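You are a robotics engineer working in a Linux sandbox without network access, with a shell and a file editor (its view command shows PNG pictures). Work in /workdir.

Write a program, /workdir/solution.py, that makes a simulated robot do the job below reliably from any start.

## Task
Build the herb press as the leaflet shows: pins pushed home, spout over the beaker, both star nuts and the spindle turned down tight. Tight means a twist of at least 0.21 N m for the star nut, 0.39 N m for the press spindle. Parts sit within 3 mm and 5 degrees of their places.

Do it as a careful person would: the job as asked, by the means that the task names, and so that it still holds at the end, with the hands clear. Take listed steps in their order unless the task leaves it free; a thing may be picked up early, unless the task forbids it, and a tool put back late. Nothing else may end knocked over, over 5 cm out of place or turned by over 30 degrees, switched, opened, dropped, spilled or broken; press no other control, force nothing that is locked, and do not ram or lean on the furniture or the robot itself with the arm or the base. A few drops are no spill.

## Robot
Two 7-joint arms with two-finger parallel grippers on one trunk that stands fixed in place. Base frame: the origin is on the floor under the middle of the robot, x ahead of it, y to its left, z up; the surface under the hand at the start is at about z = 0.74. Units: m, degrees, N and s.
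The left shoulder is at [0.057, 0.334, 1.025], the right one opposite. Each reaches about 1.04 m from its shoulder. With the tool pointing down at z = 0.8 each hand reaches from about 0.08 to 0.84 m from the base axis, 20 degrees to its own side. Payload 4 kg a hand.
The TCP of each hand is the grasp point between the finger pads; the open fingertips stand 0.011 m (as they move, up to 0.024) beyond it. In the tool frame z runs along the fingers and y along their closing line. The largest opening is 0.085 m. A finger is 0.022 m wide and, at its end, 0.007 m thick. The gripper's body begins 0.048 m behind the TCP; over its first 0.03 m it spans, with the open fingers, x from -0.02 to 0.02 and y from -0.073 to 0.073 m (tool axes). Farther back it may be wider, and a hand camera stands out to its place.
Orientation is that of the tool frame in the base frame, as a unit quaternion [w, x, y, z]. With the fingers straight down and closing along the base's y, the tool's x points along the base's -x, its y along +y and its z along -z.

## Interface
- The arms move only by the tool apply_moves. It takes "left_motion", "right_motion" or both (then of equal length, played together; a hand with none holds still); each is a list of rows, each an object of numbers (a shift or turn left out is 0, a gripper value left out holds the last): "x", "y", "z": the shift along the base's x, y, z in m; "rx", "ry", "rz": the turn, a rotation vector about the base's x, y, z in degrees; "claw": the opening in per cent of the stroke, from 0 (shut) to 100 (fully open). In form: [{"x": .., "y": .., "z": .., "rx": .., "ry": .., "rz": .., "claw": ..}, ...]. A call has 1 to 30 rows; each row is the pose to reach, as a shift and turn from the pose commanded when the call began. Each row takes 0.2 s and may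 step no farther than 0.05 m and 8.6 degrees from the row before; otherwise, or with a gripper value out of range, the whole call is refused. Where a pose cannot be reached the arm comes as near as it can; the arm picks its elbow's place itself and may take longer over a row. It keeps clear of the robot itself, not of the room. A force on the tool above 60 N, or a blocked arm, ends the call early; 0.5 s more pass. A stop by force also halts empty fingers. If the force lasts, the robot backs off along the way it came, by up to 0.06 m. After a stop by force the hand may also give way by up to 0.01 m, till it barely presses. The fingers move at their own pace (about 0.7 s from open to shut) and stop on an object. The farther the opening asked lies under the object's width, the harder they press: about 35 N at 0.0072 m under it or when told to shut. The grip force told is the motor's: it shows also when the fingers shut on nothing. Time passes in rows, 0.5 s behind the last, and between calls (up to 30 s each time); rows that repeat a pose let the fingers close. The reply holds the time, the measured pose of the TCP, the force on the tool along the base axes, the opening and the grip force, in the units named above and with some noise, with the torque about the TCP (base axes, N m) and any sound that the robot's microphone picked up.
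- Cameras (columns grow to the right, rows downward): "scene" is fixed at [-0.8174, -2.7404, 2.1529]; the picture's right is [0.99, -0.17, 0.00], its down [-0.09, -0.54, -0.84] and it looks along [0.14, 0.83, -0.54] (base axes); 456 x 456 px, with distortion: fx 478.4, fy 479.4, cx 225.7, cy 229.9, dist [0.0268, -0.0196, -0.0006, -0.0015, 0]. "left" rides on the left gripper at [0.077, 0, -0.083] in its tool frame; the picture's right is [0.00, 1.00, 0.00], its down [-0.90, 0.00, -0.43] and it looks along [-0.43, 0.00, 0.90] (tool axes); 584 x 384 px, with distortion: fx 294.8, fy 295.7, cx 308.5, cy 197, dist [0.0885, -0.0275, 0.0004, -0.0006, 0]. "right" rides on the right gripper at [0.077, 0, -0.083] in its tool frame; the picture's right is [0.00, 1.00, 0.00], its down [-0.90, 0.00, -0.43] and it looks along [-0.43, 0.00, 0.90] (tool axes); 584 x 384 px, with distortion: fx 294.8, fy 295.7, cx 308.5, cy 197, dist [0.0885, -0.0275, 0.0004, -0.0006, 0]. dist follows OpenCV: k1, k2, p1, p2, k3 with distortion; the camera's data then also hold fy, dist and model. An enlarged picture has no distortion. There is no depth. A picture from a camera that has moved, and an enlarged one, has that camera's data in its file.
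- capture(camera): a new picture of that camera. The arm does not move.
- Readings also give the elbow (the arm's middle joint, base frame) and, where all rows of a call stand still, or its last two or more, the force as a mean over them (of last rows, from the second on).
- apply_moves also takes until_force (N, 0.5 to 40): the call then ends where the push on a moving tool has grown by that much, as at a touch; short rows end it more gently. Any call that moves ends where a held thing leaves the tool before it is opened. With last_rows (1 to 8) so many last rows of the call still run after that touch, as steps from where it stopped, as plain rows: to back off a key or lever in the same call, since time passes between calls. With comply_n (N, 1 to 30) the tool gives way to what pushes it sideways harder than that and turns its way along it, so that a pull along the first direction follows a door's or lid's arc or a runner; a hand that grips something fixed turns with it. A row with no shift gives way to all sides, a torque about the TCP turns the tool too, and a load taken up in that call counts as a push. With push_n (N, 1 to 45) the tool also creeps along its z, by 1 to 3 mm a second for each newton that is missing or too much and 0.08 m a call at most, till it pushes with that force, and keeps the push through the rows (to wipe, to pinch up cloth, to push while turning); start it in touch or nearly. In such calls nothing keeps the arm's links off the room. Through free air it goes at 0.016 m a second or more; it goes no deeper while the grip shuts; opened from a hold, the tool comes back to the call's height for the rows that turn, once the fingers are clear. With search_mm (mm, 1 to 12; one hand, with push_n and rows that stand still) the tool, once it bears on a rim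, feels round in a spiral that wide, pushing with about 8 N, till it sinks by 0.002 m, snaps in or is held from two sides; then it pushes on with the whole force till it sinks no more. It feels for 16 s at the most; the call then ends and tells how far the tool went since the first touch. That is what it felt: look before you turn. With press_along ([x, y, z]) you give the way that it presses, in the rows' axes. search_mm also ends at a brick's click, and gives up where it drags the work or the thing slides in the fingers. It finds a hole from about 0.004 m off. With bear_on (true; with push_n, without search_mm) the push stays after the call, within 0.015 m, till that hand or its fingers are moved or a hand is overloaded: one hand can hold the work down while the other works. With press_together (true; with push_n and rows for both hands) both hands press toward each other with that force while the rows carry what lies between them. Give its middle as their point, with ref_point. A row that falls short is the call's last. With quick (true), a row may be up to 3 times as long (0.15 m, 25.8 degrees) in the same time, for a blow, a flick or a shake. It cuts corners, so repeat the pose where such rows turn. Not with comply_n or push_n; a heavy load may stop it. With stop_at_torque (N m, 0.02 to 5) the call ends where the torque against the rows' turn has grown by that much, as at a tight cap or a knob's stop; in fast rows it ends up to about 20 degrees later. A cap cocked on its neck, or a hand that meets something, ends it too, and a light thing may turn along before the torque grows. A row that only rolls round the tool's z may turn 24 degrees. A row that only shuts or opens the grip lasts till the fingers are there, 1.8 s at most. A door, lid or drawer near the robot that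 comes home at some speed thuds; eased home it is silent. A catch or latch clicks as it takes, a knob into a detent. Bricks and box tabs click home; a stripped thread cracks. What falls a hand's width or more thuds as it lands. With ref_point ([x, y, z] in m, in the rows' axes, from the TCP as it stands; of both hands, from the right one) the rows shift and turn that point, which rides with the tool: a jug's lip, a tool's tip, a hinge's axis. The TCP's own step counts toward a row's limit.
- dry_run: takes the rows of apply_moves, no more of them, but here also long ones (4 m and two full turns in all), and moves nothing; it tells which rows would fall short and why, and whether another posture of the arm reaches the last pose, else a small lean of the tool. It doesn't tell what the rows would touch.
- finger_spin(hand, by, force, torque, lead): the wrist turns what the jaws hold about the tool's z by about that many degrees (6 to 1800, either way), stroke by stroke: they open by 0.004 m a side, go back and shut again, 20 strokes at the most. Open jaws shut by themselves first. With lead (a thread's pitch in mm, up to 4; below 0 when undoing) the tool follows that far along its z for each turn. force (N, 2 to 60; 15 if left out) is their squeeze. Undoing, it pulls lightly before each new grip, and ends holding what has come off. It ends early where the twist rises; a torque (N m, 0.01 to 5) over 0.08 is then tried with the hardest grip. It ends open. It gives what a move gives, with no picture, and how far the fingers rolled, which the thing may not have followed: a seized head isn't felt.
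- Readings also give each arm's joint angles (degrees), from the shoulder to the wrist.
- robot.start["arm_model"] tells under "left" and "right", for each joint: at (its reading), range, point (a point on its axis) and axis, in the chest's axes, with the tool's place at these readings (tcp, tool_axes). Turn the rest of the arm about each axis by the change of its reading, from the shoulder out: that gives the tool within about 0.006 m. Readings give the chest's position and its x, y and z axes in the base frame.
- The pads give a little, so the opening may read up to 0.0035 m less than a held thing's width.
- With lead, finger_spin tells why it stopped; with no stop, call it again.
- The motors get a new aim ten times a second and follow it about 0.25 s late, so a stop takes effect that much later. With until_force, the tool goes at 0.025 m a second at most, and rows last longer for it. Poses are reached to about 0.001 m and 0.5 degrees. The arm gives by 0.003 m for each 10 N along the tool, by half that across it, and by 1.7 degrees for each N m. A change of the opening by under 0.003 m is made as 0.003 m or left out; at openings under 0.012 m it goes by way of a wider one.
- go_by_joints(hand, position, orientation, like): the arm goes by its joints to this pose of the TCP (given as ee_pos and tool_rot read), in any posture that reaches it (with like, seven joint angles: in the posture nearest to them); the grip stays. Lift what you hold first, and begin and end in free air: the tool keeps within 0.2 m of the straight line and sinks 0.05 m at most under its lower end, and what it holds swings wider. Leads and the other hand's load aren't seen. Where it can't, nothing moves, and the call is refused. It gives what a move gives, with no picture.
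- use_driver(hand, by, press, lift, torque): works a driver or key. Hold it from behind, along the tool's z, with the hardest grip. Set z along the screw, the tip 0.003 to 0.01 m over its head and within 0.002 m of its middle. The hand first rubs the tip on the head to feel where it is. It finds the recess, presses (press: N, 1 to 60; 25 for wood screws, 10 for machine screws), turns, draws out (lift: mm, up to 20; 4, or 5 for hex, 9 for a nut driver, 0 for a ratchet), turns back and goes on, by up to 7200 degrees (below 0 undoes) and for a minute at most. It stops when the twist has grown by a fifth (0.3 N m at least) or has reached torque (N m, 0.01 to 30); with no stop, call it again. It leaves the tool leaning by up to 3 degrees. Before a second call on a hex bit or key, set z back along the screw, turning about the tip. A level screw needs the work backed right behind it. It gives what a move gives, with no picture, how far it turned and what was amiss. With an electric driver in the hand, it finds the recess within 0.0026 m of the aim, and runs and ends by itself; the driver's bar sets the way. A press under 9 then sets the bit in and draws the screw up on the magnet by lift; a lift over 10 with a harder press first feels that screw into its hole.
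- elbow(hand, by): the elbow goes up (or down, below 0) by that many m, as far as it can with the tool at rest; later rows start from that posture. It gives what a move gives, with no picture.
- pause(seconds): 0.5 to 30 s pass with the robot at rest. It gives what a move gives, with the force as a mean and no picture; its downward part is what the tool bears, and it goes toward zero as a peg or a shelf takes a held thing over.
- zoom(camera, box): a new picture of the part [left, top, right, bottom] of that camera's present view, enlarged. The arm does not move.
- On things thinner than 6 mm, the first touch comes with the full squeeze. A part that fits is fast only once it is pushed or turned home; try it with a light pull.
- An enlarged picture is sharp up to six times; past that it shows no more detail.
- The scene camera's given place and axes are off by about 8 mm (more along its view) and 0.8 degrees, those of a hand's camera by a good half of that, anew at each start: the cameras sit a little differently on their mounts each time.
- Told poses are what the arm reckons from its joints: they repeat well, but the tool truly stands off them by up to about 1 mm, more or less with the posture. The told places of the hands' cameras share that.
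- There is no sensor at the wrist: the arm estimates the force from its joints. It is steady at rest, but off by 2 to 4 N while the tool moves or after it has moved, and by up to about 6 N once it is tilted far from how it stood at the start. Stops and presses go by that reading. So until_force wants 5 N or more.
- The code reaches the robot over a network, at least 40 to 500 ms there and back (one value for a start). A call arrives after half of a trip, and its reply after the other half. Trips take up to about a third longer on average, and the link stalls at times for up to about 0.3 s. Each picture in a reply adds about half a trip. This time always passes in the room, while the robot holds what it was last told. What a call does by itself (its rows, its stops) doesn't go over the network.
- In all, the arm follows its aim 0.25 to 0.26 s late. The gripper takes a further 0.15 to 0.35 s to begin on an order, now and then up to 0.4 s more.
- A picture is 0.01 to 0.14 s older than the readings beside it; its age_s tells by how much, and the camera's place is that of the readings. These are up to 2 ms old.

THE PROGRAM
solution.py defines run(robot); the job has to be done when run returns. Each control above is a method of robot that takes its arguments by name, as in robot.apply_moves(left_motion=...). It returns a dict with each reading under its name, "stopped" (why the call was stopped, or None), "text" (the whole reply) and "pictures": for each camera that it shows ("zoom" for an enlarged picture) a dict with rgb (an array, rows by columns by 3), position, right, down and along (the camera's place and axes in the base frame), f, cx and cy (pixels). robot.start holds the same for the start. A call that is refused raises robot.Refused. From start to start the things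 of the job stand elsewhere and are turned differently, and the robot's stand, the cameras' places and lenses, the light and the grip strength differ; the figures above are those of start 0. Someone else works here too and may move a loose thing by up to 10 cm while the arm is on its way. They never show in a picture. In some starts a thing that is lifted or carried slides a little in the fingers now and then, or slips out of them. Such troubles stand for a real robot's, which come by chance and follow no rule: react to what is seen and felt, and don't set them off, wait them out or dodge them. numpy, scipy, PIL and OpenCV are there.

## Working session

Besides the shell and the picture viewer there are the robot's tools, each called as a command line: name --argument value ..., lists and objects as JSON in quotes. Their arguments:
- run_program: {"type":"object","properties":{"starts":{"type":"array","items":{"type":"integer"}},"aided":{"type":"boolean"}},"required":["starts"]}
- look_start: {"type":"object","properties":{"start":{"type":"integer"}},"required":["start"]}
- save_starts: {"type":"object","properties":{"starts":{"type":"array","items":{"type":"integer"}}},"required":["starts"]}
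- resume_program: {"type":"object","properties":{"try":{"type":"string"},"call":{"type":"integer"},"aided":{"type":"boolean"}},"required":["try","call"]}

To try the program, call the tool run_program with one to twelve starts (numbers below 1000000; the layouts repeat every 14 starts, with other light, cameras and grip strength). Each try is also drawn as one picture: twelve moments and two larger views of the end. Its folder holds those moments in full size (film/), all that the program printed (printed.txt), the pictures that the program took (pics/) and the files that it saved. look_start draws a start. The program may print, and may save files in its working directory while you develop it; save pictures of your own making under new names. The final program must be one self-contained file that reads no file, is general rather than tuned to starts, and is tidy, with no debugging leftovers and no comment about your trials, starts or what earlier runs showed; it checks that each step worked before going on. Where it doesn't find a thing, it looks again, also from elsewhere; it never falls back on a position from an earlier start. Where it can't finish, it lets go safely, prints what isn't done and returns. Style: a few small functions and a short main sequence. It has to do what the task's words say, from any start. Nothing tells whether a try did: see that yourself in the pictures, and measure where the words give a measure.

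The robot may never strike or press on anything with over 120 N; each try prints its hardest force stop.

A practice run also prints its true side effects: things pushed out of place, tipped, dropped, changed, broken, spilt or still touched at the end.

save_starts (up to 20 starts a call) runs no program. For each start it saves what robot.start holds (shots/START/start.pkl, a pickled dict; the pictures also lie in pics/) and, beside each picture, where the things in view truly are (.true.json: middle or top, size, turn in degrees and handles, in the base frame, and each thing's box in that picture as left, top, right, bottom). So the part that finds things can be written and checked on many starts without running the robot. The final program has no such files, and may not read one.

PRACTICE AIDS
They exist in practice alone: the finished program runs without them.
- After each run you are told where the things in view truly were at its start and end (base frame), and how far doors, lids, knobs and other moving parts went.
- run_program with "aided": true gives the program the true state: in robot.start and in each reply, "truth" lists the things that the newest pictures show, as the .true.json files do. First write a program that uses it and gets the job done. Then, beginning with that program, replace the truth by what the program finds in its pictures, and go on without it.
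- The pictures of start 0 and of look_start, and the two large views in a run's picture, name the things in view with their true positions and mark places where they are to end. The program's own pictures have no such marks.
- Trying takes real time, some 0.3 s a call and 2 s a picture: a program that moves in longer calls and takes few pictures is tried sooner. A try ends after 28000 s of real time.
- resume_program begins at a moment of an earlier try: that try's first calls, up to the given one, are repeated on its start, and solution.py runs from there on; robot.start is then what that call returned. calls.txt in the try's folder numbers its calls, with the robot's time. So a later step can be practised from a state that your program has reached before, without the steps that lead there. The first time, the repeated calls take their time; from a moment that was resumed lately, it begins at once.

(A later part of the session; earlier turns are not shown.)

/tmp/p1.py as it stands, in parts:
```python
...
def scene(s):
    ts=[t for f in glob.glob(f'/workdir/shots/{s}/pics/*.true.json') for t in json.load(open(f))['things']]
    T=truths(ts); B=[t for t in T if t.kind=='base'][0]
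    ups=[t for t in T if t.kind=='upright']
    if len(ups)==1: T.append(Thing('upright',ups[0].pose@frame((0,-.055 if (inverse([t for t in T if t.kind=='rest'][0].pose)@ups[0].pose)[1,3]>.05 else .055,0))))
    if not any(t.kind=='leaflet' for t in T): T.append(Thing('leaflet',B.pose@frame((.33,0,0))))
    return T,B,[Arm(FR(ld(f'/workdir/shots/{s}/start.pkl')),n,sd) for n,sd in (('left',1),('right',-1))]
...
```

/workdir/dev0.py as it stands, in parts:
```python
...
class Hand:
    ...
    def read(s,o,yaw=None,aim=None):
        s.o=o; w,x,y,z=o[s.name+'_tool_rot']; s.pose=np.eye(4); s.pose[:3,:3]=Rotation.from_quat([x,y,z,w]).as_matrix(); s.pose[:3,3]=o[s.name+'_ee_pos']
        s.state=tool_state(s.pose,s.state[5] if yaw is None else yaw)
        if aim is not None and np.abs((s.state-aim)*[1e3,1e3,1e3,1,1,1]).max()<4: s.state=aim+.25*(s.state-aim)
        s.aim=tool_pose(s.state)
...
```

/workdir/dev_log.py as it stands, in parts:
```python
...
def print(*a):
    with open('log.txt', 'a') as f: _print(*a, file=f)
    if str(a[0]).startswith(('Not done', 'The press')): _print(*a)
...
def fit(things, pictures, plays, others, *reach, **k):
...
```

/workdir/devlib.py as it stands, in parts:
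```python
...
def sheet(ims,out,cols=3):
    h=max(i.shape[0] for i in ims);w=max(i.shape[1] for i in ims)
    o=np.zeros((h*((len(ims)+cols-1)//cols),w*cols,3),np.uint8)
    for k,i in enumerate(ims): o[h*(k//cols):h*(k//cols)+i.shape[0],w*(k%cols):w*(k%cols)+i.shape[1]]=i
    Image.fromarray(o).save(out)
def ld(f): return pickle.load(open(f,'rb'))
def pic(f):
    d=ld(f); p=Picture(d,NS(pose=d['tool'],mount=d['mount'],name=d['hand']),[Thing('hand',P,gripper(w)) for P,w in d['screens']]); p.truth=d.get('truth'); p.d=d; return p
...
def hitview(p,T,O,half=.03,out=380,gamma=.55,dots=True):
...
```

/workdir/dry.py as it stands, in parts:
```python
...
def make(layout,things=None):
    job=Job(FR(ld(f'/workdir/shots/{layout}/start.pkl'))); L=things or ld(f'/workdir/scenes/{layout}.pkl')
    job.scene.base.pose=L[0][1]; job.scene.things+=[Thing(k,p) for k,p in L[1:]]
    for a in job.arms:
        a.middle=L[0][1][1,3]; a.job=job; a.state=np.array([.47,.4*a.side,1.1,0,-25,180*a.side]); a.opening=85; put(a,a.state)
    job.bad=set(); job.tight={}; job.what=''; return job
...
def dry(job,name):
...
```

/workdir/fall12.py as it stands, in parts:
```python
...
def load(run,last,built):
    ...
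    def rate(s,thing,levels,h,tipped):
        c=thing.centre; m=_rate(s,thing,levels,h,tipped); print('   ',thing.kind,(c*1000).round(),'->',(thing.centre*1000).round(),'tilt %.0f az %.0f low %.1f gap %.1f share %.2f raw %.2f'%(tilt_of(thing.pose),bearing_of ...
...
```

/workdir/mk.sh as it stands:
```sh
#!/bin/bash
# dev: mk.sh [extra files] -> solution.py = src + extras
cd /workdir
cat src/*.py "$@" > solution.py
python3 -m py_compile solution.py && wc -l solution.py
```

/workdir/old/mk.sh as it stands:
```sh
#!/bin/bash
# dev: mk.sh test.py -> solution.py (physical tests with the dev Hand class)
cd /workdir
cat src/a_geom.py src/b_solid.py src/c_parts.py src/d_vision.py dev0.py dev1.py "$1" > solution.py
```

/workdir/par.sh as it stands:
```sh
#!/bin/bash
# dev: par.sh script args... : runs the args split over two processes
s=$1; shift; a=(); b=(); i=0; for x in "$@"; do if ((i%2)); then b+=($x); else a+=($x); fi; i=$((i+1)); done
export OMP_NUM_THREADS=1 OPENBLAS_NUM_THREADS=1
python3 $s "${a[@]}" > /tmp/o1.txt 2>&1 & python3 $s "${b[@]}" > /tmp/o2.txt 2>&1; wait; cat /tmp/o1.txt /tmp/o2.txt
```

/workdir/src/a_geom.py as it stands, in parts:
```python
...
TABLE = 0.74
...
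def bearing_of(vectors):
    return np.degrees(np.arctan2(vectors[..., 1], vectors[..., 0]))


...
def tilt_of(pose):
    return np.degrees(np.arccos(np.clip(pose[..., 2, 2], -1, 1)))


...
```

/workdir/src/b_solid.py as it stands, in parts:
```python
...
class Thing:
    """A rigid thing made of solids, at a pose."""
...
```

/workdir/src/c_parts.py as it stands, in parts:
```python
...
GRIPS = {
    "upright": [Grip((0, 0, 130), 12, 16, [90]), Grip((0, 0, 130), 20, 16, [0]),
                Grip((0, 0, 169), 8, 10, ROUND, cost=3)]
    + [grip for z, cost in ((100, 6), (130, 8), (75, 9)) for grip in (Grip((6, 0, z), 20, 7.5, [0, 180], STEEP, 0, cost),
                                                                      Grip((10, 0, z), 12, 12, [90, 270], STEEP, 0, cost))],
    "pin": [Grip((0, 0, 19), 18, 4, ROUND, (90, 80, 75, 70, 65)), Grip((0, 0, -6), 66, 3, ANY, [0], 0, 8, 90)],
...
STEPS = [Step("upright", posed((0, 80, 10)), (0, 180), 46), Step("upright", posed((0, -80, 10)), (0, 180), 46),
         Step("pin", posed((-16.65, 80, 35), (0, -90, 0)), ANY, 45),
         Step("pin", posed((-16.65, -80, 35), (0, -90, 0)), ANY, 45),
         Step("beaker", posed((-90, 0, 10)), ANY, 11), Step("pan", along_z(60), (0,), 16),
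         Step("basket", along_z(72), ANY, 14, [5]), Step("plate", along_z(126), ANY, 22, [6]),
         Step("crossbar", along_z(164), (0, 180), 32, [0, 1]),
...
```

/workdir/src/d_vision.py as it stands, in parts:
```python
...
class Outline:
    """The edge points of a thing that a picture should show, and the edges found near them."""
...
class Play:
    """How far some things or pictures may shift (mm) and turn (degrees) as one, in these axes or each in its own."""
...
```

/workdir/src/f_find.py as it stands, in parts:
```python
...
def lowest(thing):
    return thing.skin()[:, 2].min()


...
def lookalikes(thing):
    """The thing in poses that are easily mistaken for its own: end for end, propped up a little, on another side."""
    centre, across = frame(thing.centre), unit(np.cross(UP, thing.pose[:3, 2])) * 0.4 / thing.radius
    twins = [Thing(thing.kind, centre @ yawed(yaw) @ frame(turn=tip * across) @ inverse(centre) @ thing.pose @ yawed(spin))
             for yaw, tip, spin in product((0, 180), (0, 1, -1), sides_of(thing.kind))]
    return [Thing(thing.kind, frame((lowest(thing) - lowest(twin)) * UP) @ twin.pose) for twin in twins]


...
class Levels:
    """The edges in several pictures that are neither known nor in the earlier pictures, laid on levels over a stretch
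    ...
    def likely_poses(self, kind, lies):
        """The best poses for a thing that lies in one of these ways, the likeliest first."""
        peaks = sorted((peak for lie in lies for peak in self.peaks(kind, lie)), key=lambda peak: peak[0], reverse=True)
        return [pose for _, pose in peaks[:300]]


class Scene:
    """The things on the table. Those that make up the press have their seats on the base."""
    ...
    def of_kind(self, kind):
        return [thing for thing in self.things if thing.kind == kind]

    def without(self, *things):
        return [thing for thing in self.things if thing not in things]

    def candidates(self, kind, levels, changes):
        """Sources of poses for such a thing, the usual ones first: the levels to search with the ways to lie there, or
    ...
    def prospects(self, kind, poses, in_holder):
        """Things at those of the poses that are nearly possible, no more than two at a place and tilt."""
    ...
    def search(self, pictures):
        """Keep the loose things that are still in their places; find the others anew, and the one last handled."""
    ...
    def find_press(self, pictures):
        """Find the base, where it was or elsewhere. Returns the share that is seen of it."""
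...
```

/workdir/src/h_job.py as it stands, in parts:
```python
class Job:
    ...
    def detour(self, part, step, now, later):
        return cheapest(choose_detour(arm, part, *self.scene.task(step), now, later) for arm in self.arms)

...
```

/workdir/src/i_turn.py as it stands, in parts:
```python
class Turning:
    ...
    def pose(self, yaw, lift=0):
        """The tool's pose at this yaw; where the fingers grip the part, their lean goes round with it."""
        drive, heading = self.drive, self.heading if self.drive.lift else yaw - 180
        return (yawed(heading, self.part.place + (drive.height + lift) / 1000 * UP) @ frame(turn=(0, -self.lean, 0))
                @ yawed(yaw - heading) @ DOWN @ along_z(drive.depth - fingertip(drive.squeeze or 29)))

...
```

```bash
cd /workdir && cat > fuzz.py <<'EOF'
"""dev: every source of poses for every kind, and empty cases of the planner"""
exec(open('/workdir/dry.py').read().split("if __name__")[0])
exec('def load'+open('/workdir/fall12.py').read().split("def load")[1].split("def verbose")[0])
S,P=load('054_start143',34,0)
small=Levels(P[:3],0.003,(0.6,0),(0.05,0.05),known=S.things,earlier=S.first_pictures[:3])
for kind in sys.argv[1:]:
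    t0=time.time(); n=0
    for source,poses,tipped,enough in S.candidates(kind,small,small):
        for thing in islice(S.prospects(kind,source.likely_poses(kind,poses) if source else poses,not source),2):
            S.rate(thing,small,not source,tipped); n+=1
            if kind in GRIPS: [S.rate(t,small,False,True) for t in lookalikes(thing)[:1]]
    print(kind,n,'%.0fs'%(time.time()-t0),flush=True)
job=make(3); part=job.scene.of_kind('nut')[0]; free_spots=lambda *a:np.reshape([],(-1,4,4))
print('no spots',job.detour(part,STEPS[9],job.scene.things,job.scene.things))
EOF
timeout 570 ./par.sh fuzz.py upright pin beaker pan basket plate crossbar nut spindle leaflet rest cradle
```

```text
upright 8 33s
beaker 0 9s
basket 0 13s
crossbar 4 44s
spindle 1 32s
rest 0 0s
no spots None
pin 0 7s
pan 0 19s
plate 0 10s
nut 0 6s
leaflet 0 0s
cradle 0 0s
no spots None
```

```bash
cd /workdir && cat > /tmp/s.py <<'EOF'
exec(open('/workdir/devlib.py').read())
np.set_printoptions(precision=1)
TR={'054_start141':(533,490),'054_start144':(344,-14)}
for run in sys.argv[1:]:
    P=[pic(f'/workdir/runs/{run}/p{n:03d}.pkl') for n in range(12)]
    d=ld(sorted(glob.glob(f'/workdir/runs/{run}/f*.pkl'))[0]); old=[Thing(k,p) for k,p in d['before']+d['others']]
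    M={}
    for n in range(20,60):
        e=ld(f'/workdir/runs/{run}/p{n:03d}.pkl'); M.setdefault(e['hand'],e['mount'])
    for p in P: p.pose=p.tool@M[p.d['hand']]
    S=Scene(); S.find_press(P); S.search(P)
    o=[t for t in old if t.kind=='spindle'][0]; n=S.of_kind('spindle')[0]
    sh=lambda t:fit([t],P,[Play([t],[0]*6)],S.without(n),[0])[0]
    print(run,'true',TR[run],'old',o.centre*1000,round(sh(o),2),'new',n.centre*1000,round(sh(n),2))
    for l in open(f'/workdir/runs/{run}/log.txt').read().split('PLAN spindle')[1].split('\n')[:4]: print('   ',l[:110])
EOF
timeout 500 ./par.sh /tmp/s.py 054_start141 054_start144
```

```text
054_start141 true (533, 490) old [534.1 495.2 751.4] 0.71 new [531.7 491.7 751.4] 0.75
     left w 16 [497.4  519.85] [ 21.  22. 148.] [-55.  -5.  95.] cost 12.7 cpu 0.6
    [c1018 t1781 p155]  confirm 0.50 [-0.1  2.3  1.9 -0.  -0.  -4.3] w28.1
    [c1021 t1785 p156]  confirm 0.86 [ 0.   2.5 -1.7  0.6  0.  -3.7] w28.1
    [c1025 t1791 p157]  confirm 0.87 [-0.  -0.1  0.1  0.1  0.  -0.1] w15.5
054_start144 true (344, -14) old [343.  -14.3 751.4] 0.78 new [344.1 -11.7 751.4] 0.73
     right w 16 [301.76   1.42] [ 10.  28. -22.] [  53.   14. -255.] cost 12.3 cpu 0.9
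    [c1353 t2330 p203]  confirm 0.80 [-0.1 -0.6  0.8 -0.2 -0.  -0.2] w27.9
    [c1356 t2334 p204]  confirm 0.78 [-0.   0.   0.1  0.1  0.  -0.8] w27.9
    [c1360 t2340 p205]  confirm 0.72 [-0.   0.5  0.  -0.3 -0.   0.1] w15.5
```

```bash
cd /workdir && cp -r src old/src_ctx12b && ./mk.sh dev_log.py && timeout 560 ./par.sh dry.py 7 9 10 12 | grep -E "layout|ok|FAILED"
```

```text
1531 solution.py
layout 7
   ok 15+20s [] {}
layout 10
   ok 114+66s [] {'11spindle': 2.3}
layout 9
   ok 20+26s [] {}
layout 12
   ok 17+21s [] {}
```

run_program --starts '[147,148,149,150,151,152,153]'

```text
start 147: the program ran to its end; ended at 2273 s after 1271 calls; force stops 0; side effects: none; picture: runs/055_start147/film.png
truly, at the start (base frame, m): steel upright middle [0.714, 0.38, 0.838], turned -89.0 degrees; locking pin middle [0.627, -0.336, 0.757], turned -87.0 degrees; steel upright middle [0.715, 0.325, 0.838], turned -89.0 degrees; locking pin middle [0.631, -0.392, 0.757], turned -87.0 degrees; small beaker middle [0.436, -0.136, 0.765], turned -2.0 degrees; juice pan middle [0.692, -0.203, 0.756], turned 175.0 degrees; perforated basket middle [0.54, -0.181, 0.775], turned 96.0 degrees; pressure plate middle [0.415, -0.003, 0.756], turned -136.0 degrees; press crossbar middle [0.461, 0.193, 0.748], turned -75.0 degrees; star nut middle [0.581, 0.222, 0.75], turned -149.0 degrees; star nut middle [0.579, 0.364, 0.75], turned -21.0 degrees; press spindle middle [0.736, 0.501, 0.751], turned -156.0 degrees; pin cradle middle [0.623, -0.365, 0.749], turned -86.0 degrees; herb press base middle [0.615, 0.05, 0.774], turned -90.0 degrees; drilled rest middle [0.715, 0.295, 0.76], turned -89.0 degrees
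truly, at the end (base frame, m): steel upright middle [0.648, -0.03, 0.841], turned -92.0 degrees; locking pin middle [0.637, 0.131, 0.774], turned -91.0 degrees; steel upright middle [0.649, 0.13, 0.841], turned -92.0 degrees; locking pin middle [0.637, -0.029, 0.774], turned -91.0 degrees; small beaker middle [0.558, 0.05, 0.776], turned -106.0 degrees; juice pan middle [0.632, 0.051, 0.816], turned -90.0 degrees; perforated basket middle [0.649, 0.05, 0.846], turned 153.0 degrees; pressure plate middle [0.649, 0.051, 0.882], turned -41.0 degrees; press crossbar middle [0.649, 0.051, 0.912], turned 90.0 degrees; star nut middle [0.648, -0.03, 0.93], turned 126.0 degrees; star nut middle [0.649, 0.13, 0.93], turned 29.0 degrees; press spindle middle [0.649, 0.051, 0.943], turned 0.0 degrees; drilled rest middle [0.715, 0.295, 0.76], turned -89.0 degrees; pin cradle middle [0.624, -0.363, 0.749], turned -85.0 degrees; herb press base middle [0.616, 0.05, 0.774], turned -90.0 degrees
The press is built; the nuts and the spindle are tight.

start 148: the program ran to its end; ended at 2256 s after 1415 calls; force stops 0; side effects: none; picture: runs/055_start148/film.png
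truly, at the start (base frame, m): steel upright middle [0.605, 0.352, 0.838], turned -93.0 degrees; locking pin middle [0.435, -0.349, 0.757], turned -94.0 degrees; steel upright middle [0.601, 0.297, 0.838], turned -93.0 degrees; locking pin middle [0.432, -0.405, 0.757], turned -94.0 degrees; small beaker middle [0.481, -0.521, 0.765], turned -26.0 degrees; juice pan middle [0.593, -0.355, 0.756], turned 90.0 degrees; perforated basket middle [0.631, -0.558, 0.775], turned 65.0 degrees; pressure plate middle [0.434, -0.239, 0.756], turned -148.0 degrees; press crossbar middle [0.4, 0.29, 0.748], turned -112.0 degrees; star nut middle [0.404, 0.145, 0.75], turned -102.0 degrees; star nut middle [0.419, -0.005, 0.75], turned -16.0 degrees; press spindle middle [0.723, 0.112, 0.751], turned 84.0 degrees; drilled rest middle [0.6, 0.267, 0.76], turned -93.0 degrees; herb press base middle [0.566, -0.05, 0.774], turned -90.0 degrees; pin cradle middle [0.428, -0.378, 0.749], turned -93.0 degrees; leaflet middle [0.893, -0.063, 0.873], turned -89.0 degrees
truly, at the end (base frame, m): steel upright middle [0.598, -0.13, 0.841], turned -90.0 degrees; steel upright middle [0.598, 0.03, 0.841], turned -92.0 degrees; locking pin middle [0.586, -0.13, 0.774], turned -90.0 degrees; small beaker middle [0.508, -0.05, 0.776], turned -111.0 degrees; juice pan middle [0.581, -0.049, 0.816], turned -90.0 degrees; perforated basket middle [0.598, -0.049, 0.846], turned -149.0 degrees; pressure plate middle [0.598, -0.049, 0.882], turned 106.0 degrees; press crossbar middle [0.598, -0.05, 0.912], turned -90.0 degrees; star nut middle [0.373, 0.155, 0.754], turned -175.0 degrees; star nut middle [0.598, 0.03, 0.93], turned 64.0 degrees; press spindle middle [0.723, 0.112, 0.751],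 turned 84.0 degrees; drilled rest middle [0.599, 0.267, 0.76], turned -93.0 degrees; pin cradle middle [0.428, -0.376, 0.749], turned -93.0 degrees; herb press base middle [0.566, -0.05, 0.774], turned -90.0 degrees
Not done: nut, spindle

start 149: the program ran to its end; ended at 2286 s after 1365 calls; force stops 0; side effects: none; picture: runs/055_start149/film.png
truly, at the start (base frame, m): steel upright middle [0.606, 0.373, 0.838], turned -91.0 degrees; locking pin middle [0.4, -0.248, 0.757], turned -98.0 degrees; steel upright middle [0.605, 0.318, 0.838], turned -91.0 degrees; locking pin middle [0.393, -0.303, 0.757], turned -98.0 degrees; small beaker middle [0.67, -0.093, 0.765], turned -114.0 degrees; juice pan middle [0.619, -0.244, 0.756], turned -86.0 degrees; perforated basket middle [0.51, -0.463, 0.775], turned -171.0 degrees; pressure plate middle [0.36, -0.109, 0.756], turned 126.0 degrees; press crossbar middle [0.342, 0.171, 0.748], turned 80.0 degrees; star nut middle [0.419, 0.237, 0.75], turned -127.0 degrees; star nut middle [0.36, 0.037, 0.75], turned -175.0 degrees; press spindle middle [0.494, 0.355, 0.751], turned 91.0 degrees; pin cradle middle [0.391, -0.276, 0.749], turned -97.0 degrees; drilled rest middle [0.605, 0.288, 0.76], turned -91.0 degrees; herb press base middle [0.516, 0.0, 0.774], turned -90.0 degrees; leaflet middle [0.839, -0.008, 0.873], turned -92.0 degrees
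truly, at the end (base frame, m): steel upright middle [0.548, -0.08, 0.841], turned -92.0 degrees; steel upright middle [0.548, 0.08, 0.841], turned 88.0 degrees; locking pin middle [0.537, -0.079, 0.774], turned -91.0 degrees; small beaker middle [0.458, 0.0, 0.776], turned 162.0 degrees; juice pan middle [0.532, 0.001, 0.816], turned -90.0 degrees; perforated basket middle [0.549, 0.001, 0.846], turned 54.0 degrees; pressure plate middle [0.548, 0.001, 0.882], turned 151.0 degrees; press crossbar middle [0.549, 0.001, 0.912], turned 90.0 degrees; star nut middle [0.548, -0.08, 0.93], turned -63.0 degrees; star nut middle [0.548, 0.08, 0.93], turned -19.0 degrees; press spindle middle [0.549, 0.001, 0.943], turned -23.0 degrees; pin cradle middle [0.391, -0.275, 0.749], turned -97.0 degrees; drilled rest middle [0.605, 0.288, 0.76], turned -91.0 degrees; herb press base middle [0.516, 0.0, 0.774], turned -90.0 degrees
The press is built; the nuts and the spindle are tight.

start 150: the program ran to its end; ended at 3332 s after 1683 calls; force stops 0; side effects: none; picture: runs/055_start150/film.png
truly, at the start (base frame, m): steel upright middle [0.755, 0.394, 0.838], turned -99.0 degrees; locking pin middle [0.53, -0.342, 0.757], turned -65.0 degrees; steel upright middle [0.746, 0.34, 0.838], turned -99.0 degrees; locking pin middle [0.554, -0.392, 0.757], turned -65.0 degrees; small beaker middle [0.646, -0.311, 0.765], turned 28.0 degrees; juice pan middle [0.804, -0.191, 0.756], turned 93.0 degrees; perforated basket middle [0.664, -0.408, 0.775], turned 25.0 degrees; pressure plate middle [0.639, -0.2, 0.756], turned -47.0 degrees; press crossbar middle [0.512, 0.032, 0.748], turned 100.0 degrees; star nut middle [0.501, 0.25, 0.75], turned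 59.0 degrees; star nut middle [0.561, 0.186, 0.75], turned 149.0 degrees; press spindle middle [0.846, 0.393, 0.751], turned 174.0 degrees; herb press base middle [0.666, 0.0, 0.774], turned -90.0 degrees; drilled rest middle [0.742, 0.31, 0.76], turned -99.0 degrees; pin cradle middle [0.537, -0.37, 0.749], turned -64.0 degrees
truly, at the end (base frame, m): steel upright middle [0.698, -0.08, 0.841], turned -92.0 degrees; locking pin middle [0.686, -0.08, 0.774], turned -91.0 degrees; steel upright middle [0.698, 0.08, 0.841], turned -91.0 degrees; small beaker middle [0.608, 0.0, 0.776], turned 30.0 degrees; juice pan middle [0.682, 0.0, 0.816], turned -90.0 degrees; perforated basket middle [0.699, 0.0, 0.846], turned 52.0 degrees; pressure plate middle [0.699, 0.001, 0.882], turned 37.0 degrees; press crossbar middle [0.699, 0.0, 0.912], turned -90.0 degrees; star nut middle [0.698, 0.08, 0.93], turned 144.0 degrees; star nut middle [0.698, -0.08, 0.93], turned 113.0 degrees; press spindle middle [0.699, 0.0, 0.943], turned -3.0 degrees; pin cradle middle [0.537, -0.37, 0.749], turned -64.0 degrees; drilled rest middle [0.742, 0.31, 0.76], turned -99.0 degrees; herb press base middle [0.666, 0.0, 0.774], turned -90.0 degrees
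The press is built; the nuts and the spindle are tight.

start 151: the program ran to its end; ended at 2332 s after 1317 calls; force stops 0; side effects: none; picture: runs/055_start151/film.png
truly, at the start (base frame, m): steel upright middle [0.617, 0.291, 0.838], turned -90.0 degrees; locking pin middle [0.427, -0.394, 0.757], turned -92.0 degrees; steel upright middle [0.617, 0.236, 0.838], turned -90.0 degrees; locking pin middle [0.426, -0.45, 0.757], turned -92.0 degrees; small beaker middle [0.433, -0.278, 0.765], turned -145.0 degrees; juice pan middle [0.597, -0.256, 0.756], turned -80.0 degrees; perforated basket middle [0.594, -0.511, 0.775], turned 95.0 degrees; pressure plate middle [0.767, -0.346, 0.756], turned 17.0 degrees; press crossbar middle [0.477, 0.291, 0.748], turned 61.0 degrees; star nut middle [0.502, 0.158, 0.75], turned 3.0 degrees; star nut middle [0.4, -0.008, 0.75], turned 44.0 degrees; press spindle middle [0.788, 0.274, 0.751], turned -93.0 degrees; pin cradle middle [0.421, -0.422, 0.749], turned -92.0 degrees; herb press base middle [0.566, -0.05, 0.774], turned -90.0 degrees; drilled rest middle [0.618, 0.206, 0.76], turned -90.0 degrees
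truly, at the end (base frame, m): steel upright middle [0.598, 0.03, 0.841], turned 88.0 degrees; steel upright middle [0.598, -0.13, 0.841], turned -92.0 degrees; locking pin middle [0.587, -0.129, 0.774], turned -91.0 degrees; small beaker middle [0.508, -0.05, 0.776], turned 103.0 degrees; juice pan middle [0.581, -0.05, 0.816], turned -90.0 degrees; perforated basket middle [0.598, -0.05, 0.846], turned 16.0 degrees; pressure plate middle [0.598, -0.05, 0.882], turned -89.0 degrees; press crossbar middle [0.599, -0.05, 0.912], turned 90.0 degrees; star nut middle [0.598, 0.03, 0.93], turned 69.0 degrees; star nut middle [0.598, -0.13, 0.93], turned -84.0 degrees; press spindle middle [0.599, -0.05, 0.943], turned 16.0 degrees; drilled rest middle [0.618, 0.206, 0.76], turned -90.0 degrees; pin cradle middle [0.421, -0.422, 0.749], turned -92.0 degrees; herb press base middle [0.566, -0.05, 0.774], turned -90.0 degrees
The press is built; the nuts and the spindle are tight.

start 152: the program ran to its end; ended at 2165 s after 1244 calls; force stops 0; side effects: none; picture: runs/055_start152/film.png
truly, at the start (base frame, m): steel upright middle [0.629, 0.462, 0.838], turned -96.0 degrees; locking pin middle [0.475, -0.203, 0.757], turned -110.0 degrees; steel upright middle [0.623, 0.407, 0.838], turned -96.0 degrees; locking pin middle [0.456, -0.256, 0.757], turned -110.0 degrees; small beaker middle [0.423, -0.395, 0.765], turned 105.0 degrees; juice pan middle [0.708, -0.194, 0.756], turned -170.0 degrees; perforated basket middle [0.515, -0.473, 0.775], turned 14.0 degrees; pressure plate middle [0.573, -0.28, 0.756], turned -94.0 degrees; press crossbar middle [0.475, 0.307, 0.748], turned 86.0 degrees; star nut middle [0.702, -0.015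, 0.75], turned 152.0 degrees; star nut middle [0.736, 0.47, 0.75], turned -171.0 degrees; press spindle middle [0.738, 0.269, 0.751], turned -87.0 degrees; herb press base middle [0.565, 0.05, 0.774], turned -90.0 degrees; pin cradle middle [0.46, -0.229, 0.749], turned -110.0 degrees; drilled rest middle [0.62, 0.377, 0.76], turned -96.0 degrees; leaflet middle [0.898, 0.08, 0.873], turned -90.0 degrees
truly, at the end (base frame, m): steel upright middle [0.598, -0.03, 0.841], turned -92.0 degrees; locking pin middle [0.587, 0.131, 0.774], turned -92.0 degrees; steel upright middle [0.598, 0.13, 0.841], turned -92.0 degrees; locking pin middle [0.587, -0.029, 0.774], turned -91.0 degrees; small beaker middle [0.507, 0.05, 0.776], turned -44.0 degrees; juice pan middle [0.582, 0.051, 0.816], turned -90.0 degrees; perforated basket middle [0.599, 0.051, 0.846], turned 129.0 degrees; pressure plate middle [0.599, 0.052, 0.882], turned -134.0 degrees; press crossbar middle [0.598, 0.05, 0.912], turned 90.0 degrees; star nut middle [0.598, -0.03, 0.93], turned 52.0 degrees; star nut middle [0.598, 0.13, 0.93], turned -168.0 degrees; press spindle middle [0.598, 0.05, 0.943], turned 0.0 degrees; pin cradle middle [0.461, -0.227, 0.749], turned -109.0 degrees; drilled rest middle [0.62, 0.377, 0.76], turned -96.0 degrees; herb press base middle [0.566, 0.05, 0.774], turned -90.0 degrees
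The press is built; the nuts and the spindle are tight.

start 153: the program ran to its end; ended at 2796 s after 1543 calls; force stops 0; side effects: none; picture: runs/055_start153/film.png
truly, at the start (base frame, m): steel upright middle [0.738, 0.415, 0.838], turned -90.0 degrees; locking pin middle [0.572, -0.27, 0.757], turned -88.0 degrees; steel upright middle [0.738, 0.36, 0.838], turned -90.0 degrees; locking pin middle [0.575, -0.326, 0.757], turned -88.0 degrees; small beaker middle [0.483, -0.287, 0.765], turned 28.0 degrees; juice pan middle [0.71, -0.202, 0.756], turned -153.0 degrees; perforated basket middle [0.72, -0.361, 0.775], turned 69.0 degrees; pressure plate middle [0.483, 0.02, 0.756], turned 138.0 degrees; press crossbar middle [0.829, 0.307, 0.748], turned -92.0 degrees; star nut middle [0.472, 0.296, 0.75], turned -59.0 degrees; star nut middle [0.629, 0.349, 0.75], turned -123.0 degrees; press spindle middle [0.546, 0.466, 0.751], turned 88.0 degrees; drilled rest middle [0.738, 0.33, 0.76], turned -90.0 degrees; pin cradle middle [0.568, -0.299, 0.749], turned -87.0 degrees; herb press base middle [0.665, 0.05, 0.774], turned -90.0 degrees
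truly, at the end (base frame, m): steel upright middle [0.698, -0.03, 0.841], turned -92.0 degrees; locking pin middle [0.687, 0.13, 0.774], turned -91.0 degrees; steel upright middle [0.698, 0.13, 0.841], turned -92.0 degrees; locking pin middle [0.686, -0.03, 0.774], turned -91.0 degrees; small beaker middle [0.609, 0.05, 0.776], turned 39.0 degrees; juice pan middle [0.681, 0.05, 0.816], turned -90.0 degrees; perforated basket middle [0.698, 0.05, 0.846], turned 108.0 degrees; pressure plate middle [0.698, 0.049, 0.882], turned -128.0 degrees; press crossbar middle [0.699, 0.05, 0.912], turned 90.0 degrees; star nut middle [0.698, 0.13, 0.93], turned 20.0 degrees; star nut middle [0.698, -0.03, 0.93], turned -108.0 degrees; press spindle middle [0.699, 0.05, 0.943], turned 0.0 degrees; pin cradle middle [0.568, -0.298, 0.749], turned -87.0 degrees; drilled rest middle [0.738, 0.33, 0.76], turned -90.0 degrees; herb press base middle [0.666, 0.05, 0.774], turned -90.0 degrees
The press is built; the nuts and the spindle are tight.
```

```bash
cd /workdir; awk '/PLAN nut/{f=1} f' runs/055_start148/log.txt | cut -c1-210 | head -80; for s in 147 149 150 151 152 153; do echo "== $s"; grep -E "POSTURE|Trouble|SLIP|SLID|END|JOINTS|REFUSED|RELOC|insert False" runs/055_start$s/log.txt | grep -v retire | cut -c1-170; done
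```

```text
[c694 t1045 p137] PLAN nut left w 28.8 [418.87  -4.55] [-8.  9. 44.] [ -6. -10. 150.] cost 7.0 cpu 2.4
[c706 t1070 p138]  confirm 0.79 [-0.7 -0.1  0.   0.   0.  -0.4] w40.8
[c709 t1074 p139]  confirm 0.82 [-0.1 -0.2  0.   0.   0.  -0.1] w40.8
[c713 t1079 p140]  confirm 0.74 [-0.  -0.4  0.   0.   0.  -0.5] w28.5
[c732 t1102 p146]  observe 0.74 base 0.92 [ 0.6  0.8  0.3  0.3 -0.6 -0. ] base [597.68 -49.19] -0.13
[c737 t1106 p148]  observe 0.74 base 0.92 [-0.2 -0.2 -0.4 -0.   0.3 -0. ] base [598.19 -49.29] -0.1
[c739 t1111 p148]  insert True [ 0.6 -0.9  0.9 -0.  -0.3  0.1] F [-1.8 -0.2  0.6]
[c746 t1119 p150]  observe 0.81 base 0.94 [ 0.3 -0.3  0.9 -0.4 -0.5  0.4] base [598.31 -49.67] -0.08
[c746 t1119 p150] SEATED nut [ -0.2  -0.1   1.2  -0.8  -0.5 -59.5] cpu 6
[c755 t1129 p152]  observe 0.86 base 0.95 [ 0.3 -0.2 -0.4 -0.1  0.1 -0.3] base [598.1  -50.15] -0.12
[c894 t1447 p152] stop {'stop_at_torque': 0.4} stopped in row 11 (left hand): the torque grew by the amount asked; the commanded pose is now the measured one
[c911 t1467 p152]  wring True nut 0.56 0.48 0.47 0.48 0.55 0.59 0.80 0.67 w 28.8
[c911 t1467 p152] TIGHT nut left lean 6 over floor 0.5
[c919 t1475 p154]  observe 0.84 base 0.88 [-0.4  0.2 -0.   0.1  0.1  1.2] base [598.29 -50.04] -0.09
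[c919 t1475 p154] PLAN nut left w 28.8 [403.54 145.18] [-4. 11. 18.] [ -9.  -9. 135.] cost 8.1 cpu 0.7
[c930 t1496 p155]  confirm 0.79 [ 1.1 -0.7  0.   0.   0.   0.3] w41.7
[c933 t1500 p156]  confirm 0.80 [-0.2  0.2  0.   0.   0.   0. ] w41.7
[c937 t1505 p157]  confirm 0.71 [ 0.2  0.1  0.   0.   0.  -0. ] w28.5
[c944 t1514 p159] stop {} stopped in row 6 (left hand): the held thing left the tool; the commanded pose is now the measured one
[c944 t1514 p159] SLIP nut at [444. 109. 833.] from [405. 146. 740.] w 0.0 t since lift 8
[c944 t1514 p159] FAILED in mount : the nut has slipped out of the fingers 
Trouble: the nut has slipped out of the fingers.
[c1032 t1624 p171] found 61s base(597,-49) leaflet(893,-62) rest(599,267) cradle(427,-376) spindle(677,115) nut(373,145)
[c1032 t1624 p171] FAILED in plan : no hand can take the nut as it lies 
[c1032 t1624 p171] FAILED in mount : no hand can take the nut as it lies 
Trouble: no hand can take the nut as it lies.
[c1081 t1711 p178] POSTURE skipped right ['run', 'run', 'persist', 'take_stock', 'survey', 'cruise'] None [ 0.45 -0.09  1.1 ] [ -87.  -14. -113.   94.   -1.   59.  -29.] [-18.  18. -79.  95.  41.  72. -69.]
[c1084 t1713 p179] POSTURE skipped right ['run', 'run', 'persist', 'take_stock', 'survey', 'cruise'] None [ 0.52 -0.1   1.1 ] [-105.  -21. -118.   86.  -13.   60.  -14.] [ -9.  21. -63.  87.  40.  69. -59.]
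[c1085 t1715 p179] POSTURE skipped right ['run', 'run', 'persist', 'take_stock', 'survey', 'cruise'] None [ 0.59 -0.11  1.1 ] [-120.  -28. -124.   76.  -20.   63.   -6.] [ -2.  26. -50.  77.  38.  69. -50.]
[c1086 t1717 p179] POSTURE skipped right ['run', 'run', 'persist', 'take_stock', 'survey', 'cruise'] None [ 0.66 -0.12  1.1 ] [-133.  -35. -128.   63.  -26.   68.   -2.] [  3.  32. -41.  65.  37.  71. -42.]
[c1089 t1720 p180] POSTURE skipped right ['run', 'run', 'persist', 'take_stock', 'survey', 'cruise'] None [ 0.66 -0.2   1.1 ] [-139.  -31. -128.   70.  -27.   65.    7.] [-10.  29. -45.  71.  34.  67. -35.]
[c1090 t1721 p180] POSTURE skipped right ['run', 'run', 'persist', 'take_stock', 'survey', 'cruise'] None [ 0.66 -0.28  1.1 ] [-147.  -28. -130.   73.  -29.   64.   17.] [-22.  27. -47.  74.  30.  64. -26.]
[c1091 t1723 p180] POSTURE skipped right ['run', 'run', 'persist', 'take_stock', 'survey', 'cruise'] None [ 0.66 -0.36  1.1 ] [-158.  -28. -131.   74.  -32.   65.   27.] [-32.  27. -48.  75.  26.  62. -15.]
[c1092 t1724 p180] POSTURE skipped right ['run', 'run', 'persist', 'take_stock', 'survey', 'cruise'] None [ 0.66 -0.44  1.1 ] [-167.  -30. -129.   71.  -38.   69.   38.] [-39.  29. -45.  72.  21.  62.  -3.]
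[c1095 t1727 p181] POSTURE skipped right ['run', 'run', 'persist', 'take_stock', 'survey', 'cruise'] None [ 0.58 -0.45  1.1 ] [-160.  -22. -121.   84.  -36.   65.   44.] [-59.  22. -60.  86.  19.  58.  -2.]
[c1096 t1728 p181] POSTURE skipped right ['run', 'run', 'persist', 'take_stock', 'survey', 'cruise'] None [ 0.51 -0.47  1.1 ] [-155.  -12. -117.   95.  -29.   61.   46.] [-86.  18. -82.  96.  16.  56.   3.]
[c1106 t1740 p183] found 60s base(597,-49) leaflet(893,-62) rest(599,267) cradle(427,-376) spindle(677,116) nut(373,145)
[c1106 t1740 p183] FAILED in plan : no hand can take the nut as it lies 
[c1106 t1740 p183] FAILED in mount : no hand can take the nut as it lies 
Trouble: no hand can take the nut as it lies.
[c1182 t1859 p195] found 51s base(597,-50) leaflet(893,-62) rest(599,266) cradle(428,-377) spindle(677,116) nut(373,145)
[c1182 t1859 p195] FAILED in plan : no hand can take the nut as it lies 
[c1182 t1859 p195] FAILED in mount : no hand can take the nut as it lies 
Trouble: no hand can take the nut as it lies.
[c1255 t1974 p207] found 66s base(597,-49) leaflet(893,-62) rest(599,267) cradle(428,-376) spindle(677,117) nut(373,146)
[c1255 t1974 p207] FAILED in plan : no hand can take the nut as it lies 
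[c1255 t1974 p207] FAILED in mount : no hand can take the nut as it lies 
Trouble: no hand can take the nut as it lies.
[c1331 t2095 p219] found 63s base(597,-49) leaflet(893,-63) rest(599,267) cradle(427,-376) spindle(677,116) nut(373,145)
[c1331 t2095 p219] FAILED in plan : no hand can take the nut as it lies 
[c1331 t2095 p219] FAILED in mount : no hand can take the nut as it lies 
Trouble: no hand can take the nut as it lies.
[c1405 t2212 p231] found 48s base(597,-49) leaflet(893,-62) rest(599,267) cradle(427,-376) spindle(677,116) nut(372,145)
[c1405 t2212 p231] FAILED in plan : no hand can take the nut as it lies 
[c1405 t2212 p231] FAILED in mount : no hand can take the nut as it lies 
Trouble: no hand can take the nut as it lies.
Not done: nut, spindle
[c1415 t2256 p231] END elbows [0.1249, 0.6319] settles 127 cpu 732
== 147
[c402 t589 p81] SLID pan [-0.4  0.2 -0.7  2.5  0.8  1. ] t since lift 5
[c1271 t2272 p165] END elbows [0.141, 0.5941] settles 52 cpu 142
== 149
[c170 t248 p22] SLIP upright at [606. 319. 779.] from [605. 319. 748.] w 0.0 t since lift 2
Trouble: the upright has slipped out of the fingers.
[c475 t674 p85] SLID beaker [-1.  -0.1  0.2 -0.2  0.   0. ] t since lift 15
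[c1365 t2285 p184] END elbows [0.162, 0.66] settles 92 cpu 165
== 150
[c435 t728 p92] RELOCATED pan [ 786.15 -194.17] -> [ 499.84 -165.91] cost 4.2
[c453 t759 p97] SLID pan [-1.1 -1.4  3.1 -2.4  1.4 -1.4] t since lift 6
[c656 t1075 p149] SLIP nut at [586. 151. 840.] from [560. 186. 740.] w 0.0 t since lift 9
Trouble: the nut has slipped out of the fingers.
Trouble: the nut is not where it was.
[c1468 t2834 p223] RELOCATED spindle [838.77 349.  ] -> [485.61 518.08] cost 10.1
[c1683 t3331 p238] END elbows [0.0768, 0.5612] settles 92 cpu 407
== 151
Trouble: the plate is not where it was.
[c1144 t1928 p168] SLID spindle [ 0.4 -0.4 -0.4  0.1  0.5 -1.3] t since lift 5
[c1312 t2321 p180] POSTURE skipped right ['run', 'run', 'park', 'bring', 'approach', 'cruise'] None [ 0.57 -0.12  1.03] [ 34.  29.  26.  74. -19.  72. -48.] [ -4.  33. -4
[c1313 t2322 p180] POSTURE skipped right ['run', 'run', 'park', 'bring', 'approach', 'cruise'] None [ 0.55 -0.19  1.04] [ 28.  22.  30.  85. -25.  70. -57.] [-24.  27. -5
[c1314 t2324 p180] POSTURE skipped right ['run', 'run', 'park', 'bring', 'approach', 'cruise'] None [ 0.52 -0.27  1.04] [ 23.  18.  37.  92. -32.  72. -65.] [-43.  24. -5
[c1315 t2325 p180] POSTURE skipped right ['run', 'run', 'park', 'bring', 'approach', 'cruise'] None [ 0.49 -0.34  1.05] [ 13.  17.  42.  95. -37.  79. -72.] [ -60.   23. 
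[c1316 t2326 p180] POSTURE reset right ['_run_module_as_main', '_run_code', '<module>', 'run', 'run', 'park'] None [ 0.49 -0.34  1.05] [ 13.  17.  42.  94. -37.  79. -72.
[c1317 t2331 p180] END elbows [0.1209, 0.6103] settles 69 cpu 148
== 152
[c413 t618 p83] SLID pan [-0.2  0.2 -0.1  1.4  0.4 -0.1] t since lift 18
[c617 t911 p131] SLID nut [-1.5 -0.1 -2.5  0.   1.7  0.1] t since lift 16
[c1069 t1771 p163] SLID spindle [ 0.9  0.1 -0.7  1.2 -3.4 -0.5] t since lift 19
[c1244 t2164 p173] END elbows [0.18, 0.598] settles 60 cpu 132
== 153
[c406 t616 p83] SLID pan [ 0.   0.3  0.2  1.1  0.1 -0.4] t since lift 20
[c441 t675 p92] SLID basket [-0.3  0.1 -0.3  0.3  0.6  0. ] t since lift 6
[c541 t837 p114] SLIP crossbar at [830. 305. 785.] from [829. 306. 740.] w 0.0 t since lift 8
Trouble: the crossbar has slipped out of the fingers.
[c670 t1043 p134] RELOCATED crossbar [830.2  309.19] -> [508.63 230.44] cost 25.1
[c1543 t2795 p192] END elbows [0.1501, 0.578] settles 68 cpu 174
```

```bash
cd /workdir && cat > /tmp/d.py <<'EOF'
exec(open('/workdir/devlib.py').read())
exec('def load'+open('/workdir/fall12.py').read().split("def load")[1].split("def verbose")[0])
import os
np.set_printoptions(precision=2)
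S,P=load('055_start148',171,10); S.search(P); nut=[t for t in S.of_kind('nut') if t not in S.seats][0]
print(nut.centre*1000,tilt_of(nut.pose),bearing_of(nut.pose[:3,2]),(lowest(nut)-TABLE)*1000,nut.pose[:3,:3])
pickle.dump(dict(things=[(t.kind,t.pose) for t in S.things],built=[S.things.index(t) for t in S.built]),open('/tmp/s148.pkl','wb'))
O=S.without(nut); V=[p for p in P if len(Outline(nut,p,O).points)>15][:4]
sheet([hitview(p,nut,O,half=.035,dots=d) for d in (True,False) for p in V],'v/a.png',4)
EOF
python3 /tmp/d.py
```

```text
[372.18 154.99 754.78] 90.14877063747056 94.89179564330038 -1.9658524299349667 [[-0.01 -1.   -0.09]
 [-0.   -0.09  1.  ]
 [-1.    0.01 -0.  ]]
```

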